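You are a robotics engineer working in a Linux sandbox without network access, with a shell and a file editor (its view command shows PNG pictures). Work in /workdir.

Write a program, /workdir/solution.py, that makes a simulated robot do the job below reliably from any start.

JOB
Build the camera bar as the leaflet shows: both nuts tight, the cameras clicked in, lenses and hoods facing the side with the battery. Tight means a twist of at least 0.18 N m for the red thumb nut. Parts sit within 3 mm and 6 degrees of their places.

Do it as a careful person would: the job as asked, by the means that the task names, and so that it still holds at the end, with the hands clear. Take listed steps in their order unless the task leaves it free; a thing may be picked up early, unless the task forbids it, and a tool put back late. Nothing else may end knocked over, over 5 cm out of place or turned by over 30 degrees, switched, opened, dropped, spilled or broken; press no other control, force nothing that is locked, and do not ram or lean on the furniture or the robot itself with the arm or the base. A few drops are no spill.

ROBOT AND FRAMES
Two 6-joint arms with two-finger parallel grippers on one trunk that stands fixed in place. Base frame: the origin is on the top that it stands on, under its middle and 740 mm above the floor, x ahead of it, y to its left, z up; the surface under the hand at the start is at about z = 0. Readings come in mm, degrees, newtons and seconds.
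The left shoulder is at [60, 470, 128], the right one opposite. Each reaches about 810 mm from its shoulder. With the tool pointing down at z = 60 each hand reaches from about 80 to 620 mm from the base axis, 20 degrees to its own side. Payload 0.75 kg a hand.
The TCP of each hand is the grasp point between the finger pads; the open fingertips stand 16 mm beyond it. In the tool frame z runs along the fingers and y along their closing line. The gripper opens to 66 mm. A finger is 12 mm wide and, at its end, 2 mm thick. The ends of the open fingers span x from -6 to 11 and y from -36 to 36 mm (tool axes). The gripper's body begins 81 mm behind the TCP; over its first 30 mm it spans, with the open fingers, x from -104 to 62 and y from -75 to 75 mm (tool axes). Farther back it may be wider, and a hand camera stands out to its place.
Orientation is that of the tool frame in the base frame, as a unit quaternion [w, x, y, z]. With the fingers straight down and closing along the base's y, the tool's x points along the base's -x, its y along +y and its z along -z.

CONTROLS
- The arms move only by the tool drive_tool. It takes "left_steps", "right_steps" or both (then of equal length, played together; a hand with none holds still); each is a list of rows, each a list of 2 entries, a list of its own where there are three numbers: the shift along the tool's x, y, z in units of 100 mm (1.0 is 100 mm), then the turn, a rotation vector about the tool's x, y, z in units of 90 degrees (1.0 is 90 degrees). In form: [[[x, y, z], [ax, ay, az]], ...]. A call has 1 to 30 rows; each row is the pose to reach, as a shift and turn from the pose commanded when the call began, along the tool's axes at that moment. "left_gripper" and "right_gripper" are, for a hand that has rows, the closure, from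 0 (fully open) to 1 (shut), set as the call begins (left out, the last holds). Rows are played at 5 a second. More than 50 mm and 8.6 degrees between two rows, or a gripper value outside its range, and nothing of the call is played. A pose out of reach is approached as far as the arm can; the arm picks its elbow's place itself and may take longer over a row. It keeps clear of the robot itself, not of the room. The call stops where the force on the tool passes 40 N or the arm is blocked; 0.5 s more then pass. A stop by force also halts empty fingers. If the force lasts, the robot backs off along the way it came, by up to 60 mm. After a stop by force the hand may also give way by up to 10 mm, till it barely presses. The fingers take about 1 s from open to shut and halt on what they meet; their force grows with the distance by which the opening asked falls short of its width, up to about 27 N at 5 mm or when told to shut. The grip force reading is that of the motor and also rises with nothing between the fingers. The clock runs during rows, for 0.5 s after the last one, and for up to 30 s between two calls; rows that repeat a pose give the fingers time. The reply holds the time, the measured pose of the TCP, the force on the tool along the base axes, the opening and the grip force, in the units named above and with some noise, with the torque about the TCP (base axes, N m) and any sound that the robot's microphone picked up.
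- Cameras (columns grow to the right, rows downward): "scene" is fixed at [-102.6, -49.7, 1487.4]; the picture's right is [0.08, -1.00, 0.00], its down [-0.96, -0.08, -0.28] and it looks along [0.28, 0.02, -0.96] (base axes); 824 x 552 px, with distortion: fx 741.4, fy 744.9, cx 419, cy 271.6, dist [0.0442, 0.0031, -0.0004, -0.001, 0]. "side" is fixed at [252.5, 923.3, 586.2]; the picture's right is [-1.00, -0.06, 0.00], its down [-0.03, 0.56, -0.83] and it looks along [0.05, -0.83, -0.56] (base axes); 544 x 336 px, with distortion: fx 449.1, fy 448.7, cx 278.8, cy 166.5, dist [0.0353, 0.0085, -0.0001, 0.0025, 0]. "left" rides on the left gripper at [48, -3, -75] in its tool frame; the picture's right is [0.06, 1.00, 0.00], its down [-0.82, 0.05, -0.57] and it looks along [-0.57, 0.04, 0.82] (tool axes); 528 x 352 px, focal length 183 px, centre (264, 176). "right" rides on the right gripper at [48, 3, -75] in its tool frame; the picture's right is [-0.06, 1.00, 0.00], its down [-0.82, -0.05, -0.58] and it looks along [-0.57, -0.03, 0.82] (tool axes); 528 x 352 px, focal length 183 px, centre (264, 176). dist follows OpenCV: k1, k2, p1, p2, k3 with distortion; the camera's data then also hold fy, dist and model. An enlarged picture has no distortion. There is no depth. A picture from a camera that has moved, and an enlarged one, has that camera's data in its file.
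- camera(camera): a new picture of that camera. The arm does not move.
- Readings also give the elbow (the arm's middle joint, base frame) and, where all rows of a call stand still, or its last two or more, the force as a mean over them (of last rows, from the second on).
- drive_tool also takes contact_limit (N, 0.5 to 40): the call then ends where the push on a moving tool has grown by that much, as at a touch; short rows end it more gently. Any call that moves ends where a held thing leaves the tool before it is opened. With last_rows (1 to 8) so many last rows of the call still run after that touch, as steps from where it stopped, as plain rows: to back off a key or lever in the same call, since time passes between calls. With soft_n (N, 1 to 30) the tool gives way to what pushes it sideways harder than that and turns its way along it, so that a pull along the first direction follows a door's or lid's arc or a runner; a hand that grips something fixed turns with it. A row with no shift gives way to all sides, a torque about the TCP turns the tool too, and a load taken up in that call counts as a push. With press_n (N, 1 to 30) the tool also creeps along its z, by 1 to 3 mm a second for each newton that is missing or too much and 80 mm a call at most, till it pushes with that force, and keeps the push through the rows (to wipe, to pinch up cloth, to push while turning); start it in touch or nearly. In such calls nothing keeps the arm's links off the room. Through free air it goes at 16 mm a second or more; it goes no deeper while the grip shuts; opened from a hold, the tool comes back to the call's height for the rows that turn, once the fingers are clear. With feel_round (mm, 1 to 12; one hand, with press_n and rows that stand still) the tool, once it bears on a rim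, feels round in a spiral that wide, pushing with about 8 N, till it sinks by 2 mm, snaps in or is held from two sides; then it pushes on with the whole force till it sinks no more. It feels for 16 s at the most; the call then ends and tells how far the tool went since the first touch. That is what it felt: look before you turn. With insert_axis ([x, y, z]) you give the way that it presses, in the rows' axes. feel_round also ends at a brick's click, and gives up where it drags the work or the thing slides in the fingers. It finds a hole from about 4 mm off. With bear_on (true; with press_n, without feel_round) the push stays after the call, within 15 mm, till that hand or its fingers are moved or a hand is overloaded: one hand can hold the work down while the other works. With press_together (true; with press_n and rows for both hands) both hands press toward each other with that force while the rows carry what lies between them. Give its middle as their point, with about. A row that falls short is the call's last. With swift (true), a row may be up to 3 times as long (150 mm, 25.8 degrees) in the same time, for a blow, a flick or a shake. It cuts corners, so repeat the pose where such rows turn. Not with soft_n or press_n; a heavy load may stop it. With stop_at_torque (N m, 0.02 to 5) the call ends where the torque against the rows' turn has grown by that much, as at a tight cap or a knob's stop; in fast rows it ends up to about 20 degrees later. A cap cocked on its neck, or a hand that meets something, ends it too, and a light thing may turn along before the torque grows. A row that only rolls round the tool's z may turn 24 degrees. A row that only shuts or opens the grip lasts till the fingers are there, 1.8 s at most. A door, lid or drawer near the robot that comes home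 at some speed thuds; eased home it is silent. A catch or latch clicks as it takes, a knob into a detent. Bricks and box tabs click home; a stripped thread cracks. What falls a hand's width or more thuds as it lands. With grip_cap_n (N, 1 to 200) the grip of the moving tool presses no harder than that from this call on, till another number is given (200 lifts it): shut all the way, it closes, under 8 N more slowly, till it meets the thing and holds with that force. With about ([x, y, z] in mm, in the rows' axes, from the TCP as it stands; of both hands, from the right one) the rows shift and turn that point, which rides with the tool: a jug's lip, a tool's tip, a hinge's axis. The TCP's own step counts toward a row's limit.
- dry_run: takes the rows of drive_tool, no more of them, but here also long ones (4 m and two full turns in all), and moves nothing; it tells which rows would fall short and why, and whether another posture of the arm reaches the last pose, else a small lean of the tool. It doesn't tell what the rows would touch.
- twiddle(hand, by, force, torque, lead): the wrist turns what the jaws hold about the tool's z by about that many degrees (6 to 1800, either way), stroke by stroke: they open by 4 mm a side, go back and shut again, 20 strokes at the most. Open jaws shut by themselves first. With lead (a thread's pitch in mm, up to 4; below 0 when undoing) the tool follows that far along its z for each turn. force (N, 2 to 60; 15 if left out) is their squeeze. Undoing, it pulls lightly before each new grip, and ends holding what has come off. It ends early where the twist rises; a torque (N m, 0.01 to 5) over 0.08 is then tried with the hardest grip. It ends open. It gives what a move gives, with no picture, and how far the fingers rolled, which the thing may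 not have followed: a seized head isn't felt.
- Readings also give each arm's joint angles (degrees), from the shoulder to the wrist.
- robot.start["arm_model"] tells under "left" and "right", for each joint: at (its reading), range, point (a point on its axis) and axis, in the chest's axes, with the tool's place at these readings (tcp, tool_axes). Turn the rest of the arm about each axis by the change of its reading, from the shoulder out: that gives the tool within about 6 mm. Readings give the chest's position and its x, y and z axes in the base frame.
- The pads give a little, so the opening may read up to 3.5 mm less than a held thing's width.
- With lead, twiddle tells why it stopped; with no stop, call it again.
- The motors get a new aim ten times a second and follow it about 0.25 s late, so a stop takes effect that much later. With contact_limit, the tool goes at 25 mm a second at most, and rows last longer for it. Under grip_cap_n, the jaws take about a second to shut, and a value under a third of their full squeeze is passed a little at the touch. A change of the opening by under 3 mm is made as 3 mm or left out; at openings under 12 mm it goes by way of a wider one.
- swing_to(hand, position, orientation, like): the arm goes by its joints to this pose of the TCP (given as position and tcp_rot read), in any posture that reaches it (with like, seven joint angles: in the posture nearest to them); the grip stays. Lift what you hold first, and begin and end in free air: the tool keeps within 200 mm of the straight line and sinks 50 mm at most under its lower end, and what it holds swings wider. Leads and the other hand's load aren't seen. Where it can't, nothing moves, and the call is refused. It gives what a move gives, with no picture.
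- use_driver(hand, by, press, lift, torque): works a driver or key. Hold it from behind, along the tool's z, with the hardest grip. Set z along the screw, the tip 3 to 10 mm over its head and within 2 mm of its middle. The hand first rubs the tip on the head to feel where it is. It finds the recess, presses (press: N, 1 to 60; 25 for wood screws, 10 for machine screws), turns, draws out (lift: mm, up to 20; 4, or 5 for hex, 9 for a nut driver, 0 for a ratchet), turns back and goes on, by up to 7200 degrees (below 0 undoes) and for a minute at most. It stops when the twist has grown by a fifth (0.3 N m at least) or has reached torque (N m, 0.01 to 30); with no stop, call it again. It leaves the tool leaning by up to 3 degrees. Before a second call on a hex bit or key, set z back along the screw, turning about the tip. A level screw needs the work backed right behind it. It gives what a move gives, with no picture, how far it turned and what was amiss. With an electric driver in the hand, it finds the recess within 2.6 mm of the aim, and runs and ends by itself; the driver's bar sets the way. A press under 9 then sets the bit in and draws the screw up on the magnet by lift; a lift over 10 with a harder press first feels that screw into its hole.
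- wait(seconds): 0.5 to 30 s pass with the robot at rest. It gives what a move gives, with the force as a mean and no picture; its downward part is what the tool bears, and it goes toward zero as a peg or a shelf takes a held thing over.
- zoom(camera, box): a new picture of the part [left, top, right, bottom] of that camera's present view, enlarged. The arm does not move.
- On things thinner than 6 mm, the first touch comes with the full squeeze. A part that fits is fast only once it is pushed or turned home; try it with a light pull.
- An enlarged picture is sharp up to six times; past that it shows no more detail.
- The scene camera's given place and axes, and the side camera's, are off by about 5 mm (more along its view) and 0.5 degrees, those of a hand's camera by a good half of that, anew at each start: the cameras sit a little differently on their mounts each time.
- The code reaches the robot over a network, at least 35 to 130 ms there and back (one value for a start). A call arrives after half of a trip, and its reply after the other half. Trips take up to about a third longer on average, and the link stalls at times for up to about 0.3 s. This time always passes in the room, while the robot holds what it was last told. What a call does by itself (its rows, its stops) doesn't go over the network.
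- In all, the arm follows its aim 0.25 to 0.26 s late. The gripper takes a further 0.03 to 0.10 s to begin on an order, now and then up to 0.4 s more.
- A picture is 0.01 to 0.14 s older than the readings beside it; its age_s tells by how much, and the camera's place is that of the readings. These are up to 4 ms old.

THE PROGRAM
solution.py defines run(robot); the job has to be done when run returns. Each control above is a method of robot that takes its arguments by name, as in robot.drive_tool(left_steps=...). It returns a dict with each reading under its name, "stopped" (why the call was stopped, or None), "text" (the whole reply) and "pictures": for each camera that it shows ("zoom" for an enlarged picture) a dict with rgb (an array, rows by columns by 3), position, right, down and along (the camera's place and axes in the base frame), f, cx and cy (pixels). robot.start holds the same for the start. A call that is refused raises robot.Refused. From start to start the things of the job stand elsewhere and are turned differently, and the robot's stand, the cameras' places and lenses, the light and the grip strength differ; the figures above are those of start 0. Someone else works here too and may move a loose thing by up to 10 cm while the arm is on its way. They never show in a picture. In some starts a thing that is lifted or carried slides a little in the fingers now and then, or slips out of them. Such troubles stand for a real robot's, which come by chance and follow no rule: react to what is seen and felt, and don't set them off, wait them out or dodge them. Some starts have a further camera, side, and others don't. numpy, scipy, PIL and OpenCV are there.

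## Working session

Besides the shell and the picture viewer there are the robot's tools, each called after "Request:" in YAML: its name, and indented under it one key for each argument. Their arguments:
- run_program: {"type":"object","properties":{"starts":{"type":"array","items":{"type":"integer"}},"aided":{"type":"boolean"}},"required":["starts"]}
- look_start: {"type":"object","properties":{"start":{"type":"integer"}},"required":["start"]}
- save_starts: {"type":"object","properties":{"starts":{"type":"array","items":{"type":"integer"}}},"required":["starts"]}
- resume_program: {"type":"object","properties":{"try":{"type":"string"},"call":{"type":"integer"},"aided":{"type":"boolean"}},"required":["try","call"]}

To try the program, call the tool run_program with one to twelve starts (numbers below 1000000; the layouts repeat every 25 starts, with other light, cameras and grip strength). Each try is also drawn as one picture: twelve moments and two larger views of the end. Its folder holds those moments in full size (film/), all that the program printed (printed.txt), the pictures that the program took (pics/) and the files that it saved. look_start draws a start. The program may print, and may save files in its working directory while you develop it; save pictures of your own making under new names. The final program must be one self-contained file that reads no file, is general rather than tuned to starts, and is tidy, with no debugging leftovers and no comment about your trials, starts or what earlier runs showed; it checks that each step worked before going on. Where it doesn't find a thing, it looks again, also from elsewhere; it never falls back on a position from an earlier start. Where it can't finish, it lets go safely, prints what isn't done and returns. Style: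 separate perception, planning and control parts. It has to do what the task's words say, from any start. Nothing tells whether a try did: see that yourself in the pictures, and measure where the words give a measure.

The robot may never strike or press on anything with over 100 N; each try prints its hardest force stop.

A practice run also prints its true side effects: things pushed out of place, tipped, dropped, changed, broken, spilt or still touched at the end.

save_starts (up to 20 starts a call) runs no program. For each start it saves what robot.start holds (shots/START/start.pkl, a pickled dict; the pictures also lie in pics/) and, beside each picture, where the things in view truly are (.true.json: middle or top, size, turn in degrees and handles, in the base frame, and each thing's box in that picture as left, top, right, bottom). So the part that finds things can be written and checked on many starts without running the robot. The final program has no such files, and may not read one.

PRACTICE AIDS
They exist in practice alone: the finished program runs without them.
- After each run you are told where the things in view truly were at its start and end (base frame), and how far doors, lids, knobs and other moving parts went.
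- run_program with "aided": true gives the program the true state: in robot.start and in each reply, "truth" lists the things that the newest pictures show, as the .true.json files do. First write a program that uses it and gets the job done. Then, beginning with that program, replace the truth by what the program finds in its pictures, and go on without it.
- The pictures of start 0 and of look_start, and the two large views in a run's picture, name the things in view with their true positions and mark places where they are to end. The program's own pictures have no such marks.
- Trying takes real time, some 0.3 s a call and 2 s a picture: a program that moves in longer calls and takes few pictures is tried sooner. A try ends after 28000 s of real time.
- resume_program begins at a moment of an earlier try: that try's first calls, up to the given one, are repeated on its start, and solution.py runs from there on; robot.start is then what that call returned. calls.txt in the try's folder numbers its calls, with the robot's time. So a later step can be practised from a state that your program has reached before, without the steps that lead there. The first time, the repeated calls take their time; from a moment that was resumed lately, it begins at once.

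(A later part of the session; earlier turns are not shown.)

```bash
cd /workdir && ls src dev && wc -l src/*.py && cat src/n_skills.py
```

```text
dev:
a.txt
b.txt
build.sh
calib.pkl
calvals.pkl
data.py
e1.py
e2.py
e3.py
e4.py
e5.py
e6.py
ed.py
explib.py
harness.py
lagfit.py
mont.py
mosaics.pkl
off.py
options.json
parts0.py
plansim.py
replies.py
rows0.pkl
rows31.pkl
s1.py
s2.py
s3.py
s4.py
s5.py
s6.py
s7.py
s8.py
show.sh
src_021
src_030
src_034
src_035
t1.py
t10.py
t11.py
t12.py
t13.py
t14.py
t15.py
t16.py
t17.py
t18.py
t19.py
t2.py
t20.py
t21.py
t22.py
t23.py
t24.py
t25.py
t26.py
t27.py
t3.py
t4.py
t5.py
t5b.py
t6.py
t7.py
t8.py
t9.py
util.py
world0.pkl
world26.pkl
world27.pkl
world28.pkl
world29.pkl
world30.pkl
world31.pkl
world32.pkl
world33.pkl
world34.pkl
world35.pkl
world36.pkl

src:
a_geometry.py
b_parts.py
c_vision.py
d_calibration.py
e_survey.py
f_world.py
g_planner.py
h_vantage.py
k_arm.py
l_eyes.py
m_scout.py
n_skills.py
z_job.py
   369 src/a_geometry.py
   212 src/b_parts.py
   311 src/c_vision.py
    74 src/d_calibration.py
   188 src/e_survey.py
   155 src/f_world.py
   299 src/g_planner.py
    83 src/h_vantage.py
   210 src/k_arm.py
   123 src/l_eyes.py
   264 src/m_scout.py
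   397 src/n_skills.py
    83 src/z_job.py
  2768 total


# ======================================================================================
# CONTROL: taking, carrying and fitting parts
# ======================================================================================

class Handler:
    """Brings a part into a hand in such a way that it can be built in; intent is the hand and pose last made for."""

    def __init__(self, world, mover, scout):
        self.world, self.mover, self.scout, self.arms = world, mover, scout, mover.arms
        self.intent = None

    def holder(self, thing):
        return next((arm for arm in self.arms.values() if arm.thing is thing), None)

    def plan(self, step, thing, near=None):
        arm = self.holder(thing)
        for awkward in (False, True):
            planner = GraspPlanner(self.world, thing, step, self.mover.parked_bodies(), arm and (arm.hand, arm.grasp), awkward)
            transfer = planner.plan(near)
            if transfer:
                break
        log("  plan", thing.kind.name, thing.middle, describe(transfer))  # DEV
        if arm and not transfer:
            self.unload(arm)
            raise Mishap(f"the {thing.kind.name} could not be used as it was held")
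        return transfer

    def clear_way(self, step):
        """Sets aside the parts of later steps that a hand still holds, or that would be hemmed in by then."""
        later = [thing for thing in self.world.loose(*PARTS) if thing.kind is not step.kind]
        for thing in sorted(later, key=lambda thing: not self.holder(thing)):
            vetted, thing.vetted, own = thing.vetted, True, self.world.last_step(thing.kind)
            if self.holder(thing) or not vetted and GraspPlanner(self.world, thing, own, self.mover.parked_bodies()).hemmed_in():
                self.set_aside(thing)

    def set_aside(self, thing):
        """Moves a part of a later step to a free spot, if that can be done; tells whether it has."""
        step = self.world.last_step(thing.kind)
        transfer = self.plan(step, thing)
        if transfer and transfer.start is not None:
            transfer = self.approach(step, thing, transfer)
            if self.pick(self.arms[transfer.hand], thing, transfer):
                transfer = self.plan(step, thing)
        if transfer:
            self.set_down(self.arms[transfer.hand], transfer.end)
        return bool(transfer)

    def choose(self, step):
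        """The part to be built in next, with its first carry: one that is held or badly seated, or else the easiest."""
        things, place = self.world.loose(step.kind), apply(self.world.place_of(step), step.kind.middle)
        things = ([thing for thing in things if self.holder(thing)]
                  or [thing for thing in things if np.linalg.norm(thing.middle - place) < 35] or things)
        plans = [(thing, self.plan(step, thing)) for thing in things]
        if any(transfer for _, transfer in plans):
            return min((plan for plan in plans if plan[1]), key=lambda plan: plan[1].cost)
        neighbours = [(np.linalg.norm(other.middle - point), other) for point in [place] + [thing.middle for thing in things]
                      for other in self.world.loose(*PARTS) if other.kind is not step.kind]
        for distance, other in sorted(neighbours, key=lambda entry: entry[0]):
            if distance < 150 and self.set_aside(other):
                break
        raise Mishap(f"no {step.kind.name} can be taken as things lie")

    def fetch(self, step):
        """Tells the arm that holds a part for the step, and the pose at which it can let the part go."""
        thing, transfer = self.choose(step)
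        for _ in range(8):
            slid = transfer.start is None
            if not slid:
                transfer = self.approach(step, thing, transfer)
                slid = self.pick(self.arms[transfer.hand], thing, transfer)
            arm, unsure = self.arms[transfer.hand], len(thing.options) > 1
            if unsure:
                self.scout.show(arm)
            if unsure or slid:
                transfer = self.plan(step, thing)
            if transfer.last:
                return arm, transfer.end
            self.set_down(arm, transfer.end)
            transfer = self.plan(step, thing)
            if transfer is None:
                break
        raise Mishap(f"the {thing.kind.name} cannot be turned as it is needed")

    def approach(self, step, thing, transfer):
        """Takes the open hand over a thing and plans anew with what its camera shows, till the plan stands."""
        for _ in range(5):
            arm, tool = self.arms[transfer.hand], transfer.start @ transfer.grasp.pose
            self.intent = arm.hand, tool
            self.mover.park(self.mover.other(arm))
            router = self.mover.router(arm, transfer.grasp.opening)
            line = arm.kinematics.solve(np.array([tool @ shift(z=-back) for back in (42, 56, 70, 84)]))
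            free = np.cumprod(np.r_[True, ((arm.kinematics.room(line) > 1) & (router.clearance(line) > 6))[1:]])
            if not self.mover.go(arm, line[free.sum() - 1], transfer.grasp.opening):
                raise Mishap(f"there is no way to the {thing.kind.name}")
            self.scout.inspect(arm, thing)
            transfer = self.plan(step, thing, self.intent)
            if transfer is None:
                break
            if transfer.hand == arm.hand and np.less(gap_between(tool, transfer.start @ transfer.grasp.pose), (12, 12)).all():
                return transfer
        raise Mishap(f"the {thing.kind.name} cannot be taken as it lies")

    def pick(self, arm, thing, transfer):
        """Takes and lifts a thing; tells whether it sits in the hand otherwise than planned."""
        grasp, thing.pose = transfer.grasp, transfer.start
        self.move(arm, thing.pose @ grasp.pose @ shift(z=-42), pace=20, opening=grasp.opening)
        before = thing.pose
        self.scout.inspect(arm, thing)
        if gap_between(before, thing.pose)[1] > 45:
            raise Mishap(f"the {thing.kind.name} is not as it was")
        tool = thing.pose @ grasp.pose
        self.move(arm, tool @ shift(z=-30), tool @ shift(z=-1))
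        arm.settle(tool, PINCH, 1.3, 1.0, 2)
        width = arm.grip(0.0)
        log("  grip", width, grasp.width, twist_between(tool, arm.pose))  # DEV
        if not -4.5 < width - grasp.width < 2.5:
            raise Mishap(f"the fingers did not shut on the {thing.kind.name}")
        arm.thing, arm.grasp = thing, Grasp(inverse(thing.pose) @ arm.pose, grasp.width)
        arm.grasp.pose[:3, 3] -= arm.grasp.pose[:3, 1] * (arm.grasp.pose[:3, 1] @ (arm.grasp.pose - grasp.pose)[:3, 3])
        self.move(arm, shift(z=Station.RISE) @ arm.pose, pace=9)
        self.check_grip(arm)
        self.scout.check_held(arm)
        return not np.less(gap_between(grasp.pose, arm.grasp.pose), (3, 5)).all()

    @staticmethod
    def check_grip(arm):
        if not arm.holds:
            raise Mishap(f"the {arm.thing.kind.name} has slipped out of the hand")

    @staticmethod
    def move(arm, *targets, **options):
        stopped = arm.line(*targets, **options)
        if stopped:
            raise Mishap(f"the {arm.hand} hand was stopped ({stopped})")

    def carry(self, arm, pose, rise):
        """Takes the held thing to so many mm over a pose."""
        self.intent = arm.hand, pose @ arm.grasp.pose
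        if not self.mover.go(arm, arm.kinematics.solve(shift(z=rise) @ pose @ arm.grasp.pose)):
            raise Mishap(f"there is no way for the {arm.thing.kind.name}")
        self.check_grip(arm)

    def set_down(self, arm, pose):
        thing = arm.thing
        self.carry(arm, pose, Station.RISE)
        self.scout.check_held(arm)
        tool = pose @ arm.grasp.pose
        self.move(arm, shift(z=6) @ tool)
        self.move(arm, shift(z=-1.5) @ tool, pace=5)
        thing.level = apply(pose, thing.kind.middle)[2] - thing.kind.height(pose) / 2
        self.let_go(arm)
        self.draw_back(arm, 42)
        self.scout.inspect(arm, thing)

    def unload(self, arm):
        """Puts down what a hand holds, however it sits there; it has to be found anew."""
        thing = arm.thing
        tool = unloading(self.mover.router(arm), thing.kind.boxes.at(inverse(arm.grasp.pose)), self.world.spots(40))
        if tool is None:
            raise Mishap(f"there is no room to put the {thing.kind.name} down")
        self.carry(arm, tool @ inverse(arm.grasp.pose), 40)
        self.move(arm, tool, pace=6)
        self.let_go(arm)
        self.world.lose(thing)
        self.draw_back(arm, 42)

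    @staticmethod
    def let_go(arm):
        arm.thing.pose = arm.pose @ inverse(arm.grasp.pose)
        opening, arm.thing, arm.grasp = arm.grasp.opening, None, None
        arm.grip(opening)

    def draw_back(self, arm, distance):
        self.move(arm, arm.pose @ shift(z=-distance))
        arm.sync()

    def back_off(self, arm):
        """After a mishap, takes a hand clear of what it has met; it keeps what it still holds."""
        if arm.thing:
            arm.grip(0.0)
            if arm.holds:
                arm.thing.pose = arm.pose @ inverse(arm.grasp.pose)
            else:
                self.world.lose(arm.thing)
                arm.thing, arm.grasp = None, None
        elif arm.value("finger_force") > 5:
            arm.grip(arm.opening + 10)
        if arm.pose[2, 3] < 320:
            ways = [shift(z=36) @ arm.pose, arm.pose @ shift(z=-40)][::1 if arm.thing else -1]
            joints = arm.kinematics.solve(np.array(ways))
            router = self.mover.router(arm)
            good = (arm.kinematics.room(joints) > -2) & (router.clearance(joints) > min(router.clearance(arm.joints), 3.0) - 1)
            if good.any():
                arm.line(ways[good.argmax()], pace=9)
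        arm.sync()


class Fitter:
    """Puts a held part in its place, and makes it fast there."""

    TIGHT, TIGHT_ENOUGH = 0.34, 0.27

    def __init__(self, world, scout, handler):
        self.world, self.scout, self.handler, self.mover = world, scout, handler, handler.mover

    def fit(self, arm, step, end):
        thing, clicks = arm.thing, arm.link.clicks
        self.handler.carry(arm, self.world.gate_of(step) @ end, step.depth + 10)
        checkpoint("over " + step.kind.name, (arm, step))  # DEV
        if step.gate:
            self.pass_gate(arm, step)
        self.insert(arm, step)
        if step.kind is CAMERA and arm.link.clicks == clicks:
            arm.press(16, 24, 30)
        clicked = step.kind is CAMERA and arm.link.clicks > clicks
        held = arm.pose
        self.handler.let_go(arm)
        if clicked:
            thing.pose, step.thing, step.fast = self.world.place_of(step), thing, True
        self.lay_flat(arm, step.kind, held)
        self.handler.draw_back(arm, Station.CLEAR)
        if step.gate:
            self.handler.move(arm, self.world.gate_of(step) @ arm.pose, pace=6)
        if not clicked:
            self.check_seat(arm, step, thing)

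    def pass_gate(self, arm, step):
        """Lines the hand up in front of the place, and takes it in slowly."""
        for _ in range(2):
            tool = shift(z=step.depth + 8) @ self.scout.take_aim(arm, step)
            arm.settle(self.world.gate_of(step) @ tool, -80 * Z)
        log("  gate", self.mover.router(arm).clearance(arm.kinematics.solve(np.array([tool, shift(z=-20) @ tool]))))  # DEV
        self.handler.move(arm, tool, pace=6)

    def lay_flat(self, arm, kind, held):
        """Nudges a part that was tipped forward in the hand at the pose held, so that it sinks into its pocket."""
        along, back = self.world.foot.pose[:3, :2].T
        if kind is RECORDER:
            self.handler.move(arm, shift(*-7 * back) @ held, held, pace=4, free=False)
        if kind is BATTERY:
            swung = nudged(held @ shift(z=-85), np.r_[0, 0, 0, 7.5 * along]) @ shift(z=85)
            self.handler.move(arm, swung, pace=4, free=False)
            arm.grip(58.0)

    def check_seat(self, arm, step, thing):
        """Takes a part that has been let go for built in, if it sits as it should."""
        off = self.scout.find_at_place(arm, step, thing)
        aside, above = 2.2 if step.kind is HOOD else 3.5, 8.0 if step.kind is NUT else 4.5
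        if np.hypot(*off[:2]) > aside or off[2] > step.proud + above or (np.abs(off[3:]) > 5.5).any():
            raise Mishap(f"the {step.kind.name} does not sit right")
        play = np.clip(off * (1, 1, 0, 0, 0, 1), -1.5, 1.5)
        thing.pose = thing.kind.alike(self.world.place_of(step), thing.pose) @ nudged(shift(z=step.proud), play)
        step.thing, step.fast = thing, not step.proud

    def make_fast(self, step):
        if step.kind is NUT:
            self.tighten(step)
        else:
            self.click_in(step)
        step.thing.pose, step.fast = shift(z=-step.proud) @ step.thing.pose, True

    def line_up(self, arm, step):
        """Holds the part over its place, in line with it; tells the tool's pose that seats it."""
        for _ in range(4):
            tool = self.scout.take_aim(arm, step)
            point = apply(inverse(arm.grasp.pose), (0, 0, 0))
            miss = np.hypot(*(apply(tool, point) - apply(arm.pose, point))[:2])
            turned = gap_between(tool, arm.pose)[1]
            log("  line up", miss, turned)  # DEV
            if miss < 2.5 and turned < 2:
                break
            self.handler.move(arm, shift(z=step.depth + 10) @ tool)
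        return tool

    def enter(self, arm, step):
        """Lowers the part till it goes in; where it lands on a rim instead, it is lifted and tried a little aside.

        Tells the tool's pose that seats the part.
        """
        for _ in range(3):
            tool, hole = self.line_up(arm, step), HoleSearch()
            point = apply(inverse(arm.grasp.pose), (0, 0, 0))
            for _ in range(7):
                aim = shift(*hole.likeliest()) @ tool
                self.handler.move(arm, shift(z=step.depth + 5) @ aim, pace=7)
                arm.settle(shift(z=step.depth + 4.5) @ aim, point)
                for deep in (4, 7):
                    self.handler.move(arm, shift(z=step.depth - deep) @ aim, pace=4, free=False)
                    landed = apply(arm.pose, point) - apply(tool, point)
                    log("  landed", hole.likeliest(), landed - step.depth * Z, arm.force)  # DEV
                    if landed[2] < step.depth - 3:
                        return shift(*landed[:2]) @ tool
                hole.rule_out(landed[:2])
            self.handler.move(arm, shift(z=step.depth + 10) @ tool, pace=7)
        raise Mishap(f"the {step.kind.name} does not go in")

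    def insert(self, arm, step):
        """Lowers the part into its place, square with the foot; a cradle or hood that binds drops once it is let go."""
        seat = self.enter(arm, step) @ inverse(arm.grasp.pose)
        if step.snug:
            seat = self.world.place_of(step) @ shift(y=-step.snug) @ step.entry
            self.handler.move(arm, shift(z=step.depth - 4) @ seat @ arm.grasp.pose, pace=4, free=False)
        if step.kind in (CRADLE, CAMERA, HOOD):
            seat = frame(step.kind.alike(self.world.foot.pose @ step.place, seat)[:3, :3], seat[:3, 3])
        self.handler.move(arm, shift(z={NUT: 4, BATTERY: 0}.get(step.kind, -4)) @ seat @ arm.grasp.pose, pace=5, free=False)
        if step.kind is not NUT and not self.is_down(arm, step):
            arm.press(12)
            if not self.is_down(arm, step) and step.kind not in (CRADLE, HOOD):
                raise Mishap(f"the {step.kind.name} does not go down")

    def is_down(self, arm, step):
        miss = twist_between(self.scout.take_aim(arm, step) @ inverse(arm.grasp.pose), arm.thing.pose)
        log("  down", miss, arm.force)  # DEV
        return miss[2] < step.proud + 4.5

    def click_in(self, step):
        """Presses a camera home with the tips of the shut fingers."""
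        camera = step.thing
        holds = [shift(z=CAMERA.size[2]) @ turn(2, yaw) @ turn(1, 180 + lean) @ shift(z=-16)
                 for lean in (0, 10, 20, 30) for yaw in range(0, 360, 30)]
        tools = camera.pose @ np.array(holds)
        for arm in self.mover.nearest_first(camera.middle):
            router = Router(arm.kinematics, gripper_boxes(0.0), self.world.obstacles(camera))
            joints = arm.kinematics.solve(np.array([shift(z=40) @ tools, shift(z=-5) @ tools]))
            good = np.flatnonzero(((arm.kinematics.room(joints) > 4) & (router.clearance(joints) > 4)).all(axis=0))
            if len(good) and self.mover.go(arm, joints[0, good[0]], 40.0):
                self.scout.find_build(self.scout.site_views(arm, step))
                clicks, tool = arm.link.clicks, camera.pose @ holds[good[0]]
                self.handler.move(arm, shift(z=15) @ tool, opening=0.0)
                self.handler.move(arm, tool, pace=5, free=False)
                arm.press(18, 26, 30)
                self.handler.draw_back(arm, 30)
                if arm.link.clicks > clicks:
                    return
        raise Mishap("the camera does not click in")

    def plan_stroke(self, step, opening):
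        """The arm that is to turn a nut, and the joint angles along its stroke."""
        place, plans = shift(*step.thing.pose[:2, 3], self.world.place_of(step)[2, 3]), []
        for arm in self.mover.nearest_first(place[:3, 3]):
            obstacles = Boxes.join(self.world.obstacles(step.thing), self.mover.parked_bodies()[arm.hand])
            plans.append((arm, nut_stroke(Router(arm.kinematics, gripper_boxes(opening), obstacles), place)))
        return max(plans, key=lambda plan: min(len(plan[1]), 24))

    def tighten(self, step):
        """Runs a nut down its stud, stroke by stroke, and pulls it tight; a leaning hand runs it with a lighter grip."""
        opening = 36.0
        arm, stroke = self.plan_stroke(step, opening)
        log("  stroke", arm.hand, len(stroke), stroke[0] if len(stroke) else None)  # DEV
        if len(stroke) < 4 or not self.mover.go(
                arm, arm.kinematics.solve(arm.kinematics.forward(stroke[0]) @ shift(z=-30)), opening):
            raise Mishap("there is no way to the nut")
        before = self.world.place_of(step)
        self.scout.find_build(self.scout.site_views(arm, step))
        tools = shift(*(self.world.place_of(step) - before)[:3, 3]) @ arm.kinematics.forward(stroke)
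        stroke, force = arm.kinematics.solve(tools), 200.0 if tilt_between(tools[0, :3, 2], -Z) < 5 else 13.0
        square = int(np.abs(stroke[:-3, 5] + 10).argmin())
        self.handler.move(arm, tools[0], pace=7)
        for _ in range(400 // len(stroke)):
            self.grip_nut(arm, stroke[0], force)
            snug = arm.follow([stroke[1:] - stroke[0] + arm.joints], 48.0, free=False, stop_at_torque=0.12)
            log("  turned", arm.value("width"), twist_between(tools[0] @ shift(*PINCH), arm.pose @ shift(*PINCH)), snug)  # DEV
            self.wind_back(arm, stroke[square if snug else 0, 5], opening)
            if snug:
                self.grip_nut(arm, stroke[square])
                if self.pull_tight(arm):
                    arm.grip(opening)
                    self.handler.move(arm, arm.pose @ shift(z=-30))
                    return
                self.wind_back(arm, stroke[0, 5], opening)
        raise Mishap("the nut does not get tight")

    @staticmethod
    def grip_nut(arm, joints, force=200.0):
        arm.settle(arm.kinematics.forward(joints), PINCH, 1.0, 1.8, 3)
        arm.rest()
        if abs(arm.grip(0.0, force) - 24.5) > 4:
            raise Mishap("the fingers did not shut on the nut")

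    @staticmethod
    def wind_back(arm, roll, opening):
        """Opens the fingers and rolls them back to an angle of the last joint."""
        arm.grip(opening)
        arm.sync()
        if arm.follow([np.r_[arm.joints[:5], roll]], 60.0):
            raise Mishap("the hand met something beside the nut")

    def pull_tight(self, arm):
        """Rolls the hand on in small steps, till the twist is ample or the fingers slip; tells whether it was enough."""
        twists = [0.0]
        while len(twists) < 17 and np.mean(twists[-2:]) < self.TIGHT:
            arm.play([arm.aim @ turn(2, 3)] * 3)
            twists.append(-arm.pose[:3, 2] @ arm.value("ft_torque"))
        log("  twists", np.array(twists))  # DEV
        return np.mean(twists[-2:]) > self.TIGHT or np.convolve(twists, np.ones(3) / 3).max() > self.TIGHT_ENOUGH
```

```bash
cd /workdir && cat src/m_scout.py src/k_arm.py
```

```text
# ======================================================================================
# CONTROL: looking, to keep the world up to date
# ======================================================================================

class Scout:
    """Moves the cameras about, and enters what they show in the world and in the calibration."""

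    RESTING = np.diag([4.0, 4.0, 0.6, 0.25, 0.25, 4.0]) ** 2
    ASKEW = np.diag([4.0, 4.0, 4.0, 6.0, 6.0, 5.0]) ** 2
    STANDING = np.diag([2.0, 2.0, 0.8, 0.3, 0.3, 1.0]) ** 2
    SLIDING = np.diag([0.5, 0.5, 0.1, 0.15, 0.15, 0.4]) ** 2

    def __init__(self, world, calibration, eyes, mover):
        self.world, self.calibration, self.eyes, self.mover = world, calibration, eyes, mover
        self.arms = mover.arms

    def calibrate(self):
        """Lets all cameras see the foot, and begins again if it has been moved meanwhile."""
        for _ in range(4):
            self.world.clear()
            self.search([FOOT], hands=False)
            if not self.world.of(FOOT):
                raise Failure("the foot is not to be found")
            foot = self.world.foot
            view = self.eyes.close("scene", apply(foot.pose, FOOT.shape.points), 30)
            before = Fit([view], FOOT.shape, foot.pose, np.diag([5, 5, 10, 0.7, 0.7, 2]) ** 2)
            self.calibration.begin(foot.pose)
            self.calibration.add(view, before.pose, before.information)
            seen = [self.sight_foot(arm) for arm in self.arms.values()]
            self.clear_view()
            later = self.eyes.close("scene", apply(foot.pose, FOOT.shape.points), 30)
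            later.pose = view.pose
            after = Fit([later], FOOT.shape, before.pose, np.diag([5, 5, 0.5, 0.1, 0.1, 2]) ** 2)
            log("calibration", seen, before.score, after.score, gap_between(before.pose, after.pose), self.calibration.values)  # DEV
            if all(seen) and after.score > 0.8 * before.score and np.less(gap_between(before.pose, after.pose), (1.0, 0.5)).all():
                self.world.clear()
                self.world.add(FOOT, self.calibration.foot())
                self.mover.margins = dict.fromkeys(HANDS, 0.0)
                return
        raise Failure("the cameras could not be calibrated on the foot")

    def sight_foot(self, arm, count=9):
        """Looks at the foot from postures that differ as much as they can; tells whether enough of them saw it."""
        self.mover.park(self.mover.other(arm))
        groups = [vantages(self.mover.router(arm), arm.mount, self.world.foot.middle, distances, 20, 65)
                  for distances in ((240, 360), (360, 600))]
        choices, far = np.vstack(groups), np.repeat([0, 1], [len(group) for group in groups])
        novelty, good = np.full(len(choices), 90.0), 0
        for _ in range(2 * count):
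            index = self.mover.go_near(arm, choices, -60 * novelty + 1e4 * far * (good < 2))
            if index is None:
                break
            novelty = np.minimum(novelty, np.linalg.norm((choices - choices[index]) * (1, 1.5, 1.5, 0.6, 1, 0.3), axis=1))
            wide, foot = self.eyes.wide(arm.hand), self.calibration.foot()
            doubt = self.calibration.foot_doubt(wide)
            rough = Fit.anywhere(wide, FOOT.shape, foot, doubt, count=12)
            close = self.eyes.close(arm.hand, apply(rough.pose, FOOT.shape.points))
            fit = Fit([close], FOOT.shape, foot, doubt, start=rough.pose)
            log("  foot", rough.score, fit.score, fit.seen, twist_between(foot, fit.pose))  # DEV
            keep_picture(close, [(FOOT.shape, fit.pose)], "cal")  # DEV
            if fit.score > 0.55 and fit.seen > 50:
                self.calibration.add(close, fit.pose, fit.information)
                good += 1
                if good == count:
                    break
        return good >= count - 3

    def clear_view(self):
        for arm in self.arms.values():
            self.mover.park(arm)

    def search(self, kinds, hands=True):
        """Looks for the things of these kinds that the world lacks, from one place after another till it has them."""
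        self.clear_view()
        views = [self.eyes.table()]
        if self.world.surveyed:
            self.review(views[0])
        if any(self.take_from(views[0], kinds, effort) for effort in (0, 1)):
            return
        for view in self.hand_views() if hands else ():
            views.append(view)
            if self.take_from(view, kinds, 1):
                return
        if not any(self.take_from(view, kinds, 2) for view in views):
            self.world.doubted.clear()

    def review(self, view):
        """Follows the build in the scene camera's view, and forgets the loose things that have left their places."""
        world, survey = self.world, Survey(view, self.world.level_at)
        shape, around = world.shape_of(world.built), view.around(world.foot.middle, 330, 1.4)
        for spread in (3, 15, 50):
            fit = Fit.anywhere(around, shape, world.foot.levelled, np.diag([spread, spread, 1, 0.2, 0.2, spread / 4]) ** 2)
            log("  review build", fit.score, twist_between(world.foot.pose, fit.pose))  # DEV
            if fit.score > 0.5:
                world.move(world.built, fit.pose)
                break
        for thing in world.built:
            survey.take(thing.kind, thing.pose)
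        for thing in set(world.loose(*PARTS)) - {arm.thing for arm in self.arms.values()}:
            mark = survey.examine(thing.kind, thing.levelled)[0]
            log("  review", thing.kind.name, mark)  # DEV
            if mark is not None and mark < 0.5:
                world.lose(thing)

    def hand_views(self):
        """Views from the hands all over the table, beginning near where a thing was last missed."""
        points = list(itertools.product((330, 130, 520), (-480, -300, -100, 100, 300, 480)))
        if self.world.missed is not None:
            points.sort(key=lambda point: np.hypot(*(point - self.world.missed[:2])))
        for x, y in points:
            arm = self.arms["left" if y > 0 else "right"]
            self.mover.park(self.mover.other(arm))
            choices = vantages(self.mover.router(arm), arm.mount, np.array([x, y, 0.0]), (330, 420), 25)
            if self.mover.go_near(arm, choices, 2000 * arm.kinematics.forward(choices)[:, 2, 2]) is not None:
                yield self.eyes.wide(arm.hand)

    def take_from(self, view, kinds, effort):
        """Enters the missing things that a view shows; tells whether all are known now."""
        world, survey = self.world, Survey(view, self.world.level_at, self.world.doubted, effort)
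        for thing in world.things:
            survey.take(thing.kind, thing.pose)
        if view.camera == "scene" and not world.of(LEAFLET):
            world.side = max(world.side, survey.right_edge())
            world.add(LEAFLET, survey.leaflet())
        for group in ([FOOT, TRAY], PARTS):
            wanted = {kind: kind.count - len(world.of(kind)) for kind in group if kind in kinds}
            for kind, pose in survey.find(wanted):
                thing = world.add(kind, pose)
                thing.vote(votes_in(view, kind, pose) * {CAMERA: 1.0, HOOD: 0.5}.get(kind, 0.0))
                if kind is UPRIGHT and pose[2, 2] > 0.9 and not any(t.kind is HOLDER for t in world.near(pose[:3, 3], 0)):
                    world.add(HOLDER, pose)
        world.surveyed = world.surveyed or kinds != [FOOT]
        return all(len(world.of(kind)) == kind.count for kind in kinds if kind is not TRAY)

    def inspect(self, arm, thing):
        """Finds a loose thing, and those round it, from where the hand stands."""
        kind, guess, wide = thing.kind, thing.levelled, self.eyes.wide(arm.hand)
        others = self.world.shapes_near(thing.middle, thing, *self.world.of(TRAY))
        close = self.eyes.close(arm.hand, apply(guess, kind.shape.points), 18)
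        views = [wide.around(thing.middle, np.linalg.norm(kind.size) + 30, 0.6), close]
        fit = Fit.closely(views, kind.shape, guess, self.RESTING, others)
        log("  inspect", kind.name, fit.score, fit.seen, twist_between(guess, fit.pose))  # DEV
        if fit.score < 0.65:
            askew = Fit.closely(views, kind.shape, guess, self.ASKEW, others)
            log("  askew", askew.score, askew.seen, twist_between(guess, askew.pose))  # DEV
            if askew.score > max(fit.score + 0.12, 0.55):
                fit, thing.level = askew, None
        keep_picture(close, [(kind.shape, fit.pose)], "see")  # DEV
        if not shows(close, kind, fit):
            self.world.forget(thing)
            raise Mishap(f"the {kind.name} is not where it was")
        for holder in self.world.near(thing.pose[:3, 3], 0) if kind is UPRIGHT else ():
            if holder.kind is HOLDER:
                holder.pose = fit.pose
        thing.pose = fit.pose
        thing.vote(votes_in(close, kind, fit.pose, others) * (0.4 if kind is HOOD else 1.0))
        for other in self.world.near(thing.middle, 70):
            if other is not thing and other not in self.world.built and other.kind in PARTS + [TRAY]:
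                fit = Fit([wide], other.kind.shape, other.levelled, self.RESTING / 2, self.world.shapes_near(other.middle, other))
                log("   neighbour", other.kind.name, fit.score, fit.seen, twist_between(other.pose, fit.pose))  # DEV
                if fit.score > 0.55 and fit.seen > 8:
                    other.pose = fit.pose

    def find_held(self, arm, views):
        """Finds how the held thing sits in the hand."""
        thing, tool = arm.thing, views[0].tool
        guess = tool @ inverse(arm.grasp.pose)
        pinch = shift(*apply(tool, PINCH)) @ frame(tool[:3, :3], 0.0)
        lever = np.eye(6)
        lever[:3, 3:] = np.radians(np.cross(np.eye(3), guess[:3, 3] - pinch[:3, 3])).T
        doubt = lever @ doubt_in(pinch, [2.0, 0.8, 2.0, 0.7, 3.0, 0.7]) @ lever.T
        fit = Fit.closely(views, thing.kind.shape, guess, doubt, self.world.shapes_near(thing.middle, thing))
        log("  held", fit.score, fit.seen, twist_between(inverse(tool) @ guess, inverse(tool) @ fit.pose))  # DEV
        if not shows(views[-1], thing.kind, fit):
            keep_picture(views[-1], [(thing.kind.shape, fit.pose)], "lost")  # DEV
            raise Mishap(f"the {thing.kind.name} is not where the hand should have it")
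        thing.pose = fit.pose
        arm.grasp = Grasp(inverse(thing.pose) @ tool, arm.grasp.width)

    def check_held(self, arm):
        arm.thing.pose = arm.pose @ inverse(arm.grasp.pose)
        views = [self.eyes.wide(arm.hand), self.eyes.close(arm.hand, apply(arm.thing.pose, arm.thing.kind.shape.points))]
        self.find_held(arm, views)
        keep_picture(views[-1], [(arm.thing.kind.shape, arm.thing.pose)], "held")  # DEV
        arm.grasp.pose = inverse(arm.thing.vote(votes_in(views[-1], arm.thing.kind, arm.thing.pose))) @ arm.grasp.pose

    def show(self, arm):
        """Holds a thing up to the scene camera till it is plain which way round it is."""
        thing = arm.thing
        for _ in range(3):
            choices = showings(self.mover.router(arm), thing, arm.grasp, self.eyes.outlook("scene"))
            heights, strides = arm.kinematics.forward(choices)[:, 2, 3], Router.stride(choices, arm.joints)
            if self.mover.go_near(arm, choices, 2.0 * heights - 2.0 * np.minimum(strides, 200)) is None:
                break
            view = self.eyes.close("scene", apply(thing.pose, thing.kind.shape.points), 30)
            view.blockers = [(finger_shape(arm.opening), arm.pose)]
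            fit = Fit.closely([view.around(thing.middle, 80, 0.7), view], thing.kind.shape, thing.pose, np.diag([5, 5, 4, 1, 1, 1]) ** 2)
            log("  shown", fit.score, twist_between(thing.pose, fit.pose))  # DEV
            keep_picture(view, [(thing.kind.shape, fit.pose)], "show")  # DEV
            arm.grasp.pose = inverse(thing.vote(votes_in(view, thing.kind, fit.pose))) @ arm.grasp.pose
            if len(thing.options) == 1:
                return
        raise Mishap(f"it is not plain which way round the {thing.kind.name} is")

    def find_build(self, views):
        """Finds the build, and then its bar and its foot apart, as the uprights have some play between them."""
        world = self.world
        others = world.shapes_near(world.foot.middle, *world.built, *world.of(TRAY, LEAFLET), within=280)
        fit = Fit.closely(views, world.shape_of(world.built), world.foot.levelled, self.STANDING, others)
        log("  build", fit.score, fit.seen, twist_between(world.foot.pose, fit.pose))  # DEV
        if fit.score < 0.45:
            keep_picture(views[0], [(world.shape_of(world.built), fit.pose)], "lost")  # DEV
            raise Mishap("the foot is not where it was")
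        world.move(world.built, fit.pose)
        bar = [thing for thing in world.built if thing.kind in (RAIL, NUT, CRADLE, CAMERA, HOOD)]
        if bar:
            self.refine(views, bar)
            self.refine(views, [thing for thing in world.built if thing.kind in (FOOT, RECORDER, BATTERY)])

    def refine(self, views, things):
        """Follows things that may have slid a little together."""
        others = self.world.shapes_near(things[0].middle, *things, within=230)
        fit = Fit(views, self.world.shape_of(things), things[0].pose, self.SLIDING, others, (4, 3, 2))
        log("  refine", things[0].kind.name, len(things), fit.score, fit.seen, twist_between(things[0].pose, fit.pose))  # DEV
        if fit.score > 0.5:
            self.world.move(things, fit.pose)

    def site_views(self, arm, step):
        """A wide view, and close ones of where a step's part meets what carries it."""
        place = self.world.place_of(step)
        points = [[(x, 0, z) for z in (0, 45)] for x in STUD_X] if step.kind is RAIL else [
            [(x, y, z) for x in step.kind.size[0] / 2 * np.array([-1, 1]) for y in step.kind.size[1] / 2 * np.array([-1, 1])
             for z in (0, step.depth + 30)]]
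        return [self.eyes.wide(arm.hand)] + [self.eyes.close(arm.hand, apply(place, group)) for group in points]

    def take_aim(self, arm, step):
        """Finds the held part and what will carry it in the same pictures; tells the tool's pose that brings it in."""
        thing, views = arm.thing, self.site_views(arm, step)
        self.find_held(arm, views)
        self.find_build(views)
        for carrier in step.carriers:
            self.refine(views, [carrier.thing])
        keep_picture(views[-1], [(thing.kind.shape, thing.pose), (self.world.shape_of(self.world.built), self.world.foot.pose)], "aim")  # DEV
        return thing.kind.alike(self.world.place_of(step) @ step.entry, thing.pose) @ arm.grasp.pose

    def find_at_place(self, arm, step, thing):
        """Finds a part that has been let go at its place; tells the twist by which it is off, in the place's axes."""
        views = self.site_views(arm, step)
        self.find_build(views)
        place = thing.kind.alike(self.world.place_of(step), thing.pose)
        others = self.world.shapes_near(thing.middle, thing)
        fits = [Fit.closely(views, thing.kind.shape, guess, np.diag([1.5, 1.5, 3.0, 2.0, 2.0, 2.0]) ** 2, others)
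                for guess in (place, nudged(place, twist_between(place, thing.pose) * 0.6))]
        fit = max(fits, key=lambda fit: fit.score)
        off = twist_between(np.eye(4), inverse(place) @ fit.pose)
        log("  seat", fit.score, fit.seen, off)  # DEV
        keep_picture(views[-1], [(thing.kind.shape, fit.pose), (self.world.shape_of(self.world.built), self.world.foot.pose)], "seat")  # DEV
        if not shows(views[-1], thing.kind, fit):
            self.world.forget(thing)
            raise Mishap(f"the {thing.kind.name} is not at its place")
        thing.pose, thing.level = fit.pose, None
        return off


# ======================================================================================
# CONTROL: the robot and its arms
# ======================================================================================

class Link:
    """Calls the robot, keeps its latest readings and counts the clicks that it hears."""

    def __init__(self, robot):
        self.robot, self.reading, self.clicks = robot, robot.start, 0

    def call(self, control, **arguments):
        try:
            reply = getattr(self.robot, control)(**arguments)
        except self.robot.Refused as refusal:
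            raise Mishap(f"{control} was refused ({refusal})") from refusal
        if "left_position" in reply:
            self.reading = reply
        self.clicks += any(sound in reply["text"].partition("heard:")[2] for sound in ("snap", "click"))
        note_call(control, arguments, reply)  # DEV
        return reply


class Arm:
    """Moves one arm to true poses, allowing for its joints' offsets, their sag and their friction."""

    OPEN = 66.0
    # By how much each joint's aim leads it while it moves down (first row) and up (second row) its scale.
    LAG = np.array([[-0.16, -2.55, -0.75, -0.12, -0.27, -0.2], [0.12, -0.17, 0.05, 0.15, 0.2, 0.14]])
    STILL = np.array([0.015, 0.05, 0.03, 0.05, 0.05, 0.1])

    def __init__(self, hand, link, calibration):
        self.hand, self.link, self.calibration = hand, link, calibration
        self.nominal, self.kinematics = calibration.nominal[hand], calibration.kinematics[hand]
        self.mount = inverse(self.read_pose) @ View(link.reading["pictures"][hand]).read
        self.aim, self.lag, self.synced = self.read_pose, self.LAG.copy(), False
        self.thing, self.grasp = None, None

    def value(self, name):
        return self.link.reading[f"{self.hand}_{name}"]

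    @property
    def read_joints(self):
        return self.nominal.joints(self.link.reading)

    @property
    def read_pose(self):
        return self.nominal.forward(self.read_joints)

    @property
    def joints(self):
        return self.read_joints + self.calibration.offsets(self.hand)

    @property
    def pose(self):
        return self.kinematics.forward(self.joints)

    @property
    def force(self):
        return np.array(self.value("wrist_force"))

    @property
    def opening(self):
        return self.grasp.width if self.thing else self.value("width")

    @property
    def holds(self):
        return self.value("width") > self.grasp.width - 5

    @property
    def in_hand(self):
        """The boxes that ride on the tool."""
        boxes = gripper_boxes(self.opening)
        return Boxes.join(boxes, self.thing.kind.boxes.at(inverse(self.grasp.pose))) if self.thing else boxes

    @property
    def body(self):
        return Boxes.join(self.kinematics.body(self.joints, self.in_hand), self.kinematics.base())

    def play(self, poses, opening=None, **options):
        """Commands these poses, as they would be read, one to a row; tells why it stopped, if it did."""
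        if opening is not None:
            options[self.hand + "_gripper"] = float(np.clip(1 - opening / self.OPEN, 0, 1))
        for first in range(0, len(poses), 30):
            batch = poses[first:first + 30]
            steps = [inverse(self.aim) @ pose for pose in batch]
            rows = [[(step[:3, 3] / 100).tolist(), (rotation_vector(step) / 90).tolist()] for step in steps]
            reply = self.link.call("drive_tool", **{self.hand + "_steps": rows}, **options)
            self.aim = batch[-1]
            if reply["stopped"] or "out of reach" in reply["text"]:
                self.aim, self.synced = self.read_pose if reply["stopped"] else self.resting_aim, False
                return reply["stopped"] or "a pose is out of reach"
        return None

    def rows(self, aims, pace):
        """Poses through the aims for the joints, at most pace mm apart, with a gentle start and end."""
        fine = np.vstack([np.linspace(a, b, 20, endpoint=False) for a, b in zip(aims, aims[1:])] + [aims[-1]])
        poses = self.nominal.forward(fine)
        shifts = np.linalg.norm(np.diff(poses[:, :3, 3], axis=0), axis=1)
        turns = np.degrees(Rotation.from_matrix(poses[1:, :3, :3] @ poses[:-1, :3, :3].transpose(0, 2, 1)).magnitude())
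        swings = np.abs(np.diff(fine, axis=0)).max(axis=1)
        efforts = np.max([shifts / pace, turns / min(7.5, pace / 4), swings / 10.0], axis=0)
        length = np.r_[0, np.cumsum(efforts + 1e-9)]
        count = int(np.ceil(length[-1]))
        strides = np.minimum(1, 0.4 * np.minimum(np.arange(count + 2) + 1, np.arange(count + 2)[::-1] + 1))
        marks = np.cumsum(strides) / strides.sum() * length[-1] if count > 1 else length[-1:]
        return list(self.nominal.forward(np.column_stack([np.interp(marks, length, column) for column in fine.T])))

    def follow(self, stretches, pace=40.0, opening=None, free=True, **options):
        """Goes through runs of true joint angles, slowing between the runs; each joint's aim leads by its lag."""
        offsets, rows = self.calibration.offsets(self.hand), []
        here, aim = self.read_joints, self.nominal.solve(self.aim)
        for stretch in stretches:
            aims, before = [aim], here
            for there in np.atleast_2d(stretch) - offsets:
                lag, moving = np.where(there > here, self.lag[1], self.lag[0]), np.abs(there - here) > self.STILL
                aims += [np.where(moving, here + lag, aim), np.where(moving, there + lag, aim)]
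                before, here, aim = here, np.where(moving, there, here), aims[-1]
            rows += self.rows(aims, pace)
        stopped = self.play(rows + rows[-1:] * 2, opening, **options)
        if free and not stopped and self.synced:
            self.learn_lag(here - before)
        return stopped

    def learn_lag(self, move):
        """Notes how far behind its aim each joint has come to rest after its last move."""
        lag = self.nominal.solve(self.aim) - self.read_joints
        note_lag(self.read_joints, move, lag)  # DEV
        for k in np.flatnonzero(np.abs(move) > self.STILL):
            way = int(move[k] > 0)
            learnt = self.lag[way, k] + 0.25 * (lag[k] - self.lag[way, k])
            self.lag[way, k] = np.clip(learnt, self.LAG[way, k] - 0.6, self.LAG[way, k] + 0.6)

    def line(self, *targets, pace=14.0, **options):
        """Goes straight from one true pose to the next."""
        stretches = []
        for start, target in zip((self.pose,) + targets, targets):
            twist = twist_between(start, target)
            count = int(max(np.linalg.norm(twist[:3]) / 15, np.linalg.norm(twist[3:]) / 5)) + 1
            stretches.append(self.kinematics.solve(np.array([nudged(start, twist * (k + 1) / count) for k in range(count)])))
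        return self.follow(stretches, pace, **options)

    def settle(self, target, point, within=0.6, slack=2.5, tries=6):
        """Corrects the hand till a point of it is right over where the target has it, up to slack mm off in height.

        Small misses are left to the waist and the wrist, which have far less friction than shoulder and elbow.
        """
        light, weights = [0, 3, 4, 5], np.array([1.0, 1.0, 0.1, 0.3, 0.3, 1.5])
        for _ in range(tries):
            here, goal = self.pose @ shift(*point), self.joints
            miss = twist_between(here, target @ shift(*point))
            log("   settle", miss)  # DEV
            if abs(miss[2]) > slack or np.hypot(*miss[3:5]) > 1.3:
                goal = self.kinematics.solve(target)
            elif np.hypot(*miss[:2]) > within or abs(miss[5]) > within:
                jacobian = self.kinematics.jacobian(goal, point)[:, light] * weights[:, None]
                goal[light] += np.linalg.solve(jacobian.T @ jacobian + 0.02 * np.eye(4), jacobian.T @ (miss * weights))
            else:
                return
            if self.follow([goal], 14.0):
                raise Mishap("the hand met something")

    def grip(self, opening, force=200.0):
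        """Opens or shuts the fingers where they are, with no more than that force, and tells their opening."""
        self.play([self.aim] * 4, opening, grip_cap_n=force)
        return self.value("width")

    @property
    def resting_aim(self):
        """The aim that just bears the arm's weight where it is, so that its joints do not creep."""
        return self.nominal.forward(self.read_joints + self.lag.mean(axis=0))

    def rest(self):
        self.play([self.resting_aim])

    def sync(self):
        """In free air, gives the arm an aim that is exactly known."""
        if self.synced:
            return
        aim, self.synced = self.resting_aim, True
        quaternion = np.roll(Rotation.from_matrix(aim[:3, :3]).as_quat(), 1)
        posture = np.insert(self.nominal.solve(aim) * self.nominal.senses, 2, 0.0)
        with contextlib.suppress(Mishap):
            reply = self.link.call("swing_to", hand=self.hand, position=aim[:3, 3].tolist(),
                                   orientation=quaternion.tolist(), like=posture.tolist())
            self.aim = self.read_pose if reply["stopped"] else aim

    def unstretch(self):
        """Bends an arm that is all but straight, dipping the hand a little; a rising one folds the elbow the wrong way."""
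        bend = 30 - self.read_joints[2]
        if bend > 11:
            self.sync()
            self.follow([self.joints + bend * np.array([0, -0.36, 1, 0, -0.8, 0])], 5.0, free=False)

    def press(self, *forces):
        """Pushes straight down with one force after the other, till something clicks, and eases off again.

        The robot moves the aim meanwhile, so it can only be estimated afterwards.
        """
        clicks, down = self.link.clicks, (self.pose[:3, :3].T @ -Z).tolist()
        for force in forces:
            if self.play([self.aim] * 8, press_n=force, insert_axis=down):
                return
            log("  pressed", force, self.pose[:3, 3], self.force)  # DEV
            if self.link.clicks > clicks:
                break
        if not self.play([self.aim] * 8, press_n=1, insert_axis=down):
            self.aim, self.synced = frame(self.aim[:3, :3], self.resting_aim[:3, 3]), False
        log("  eased", self.pose[:3, 3], self.force)  # DEV
```

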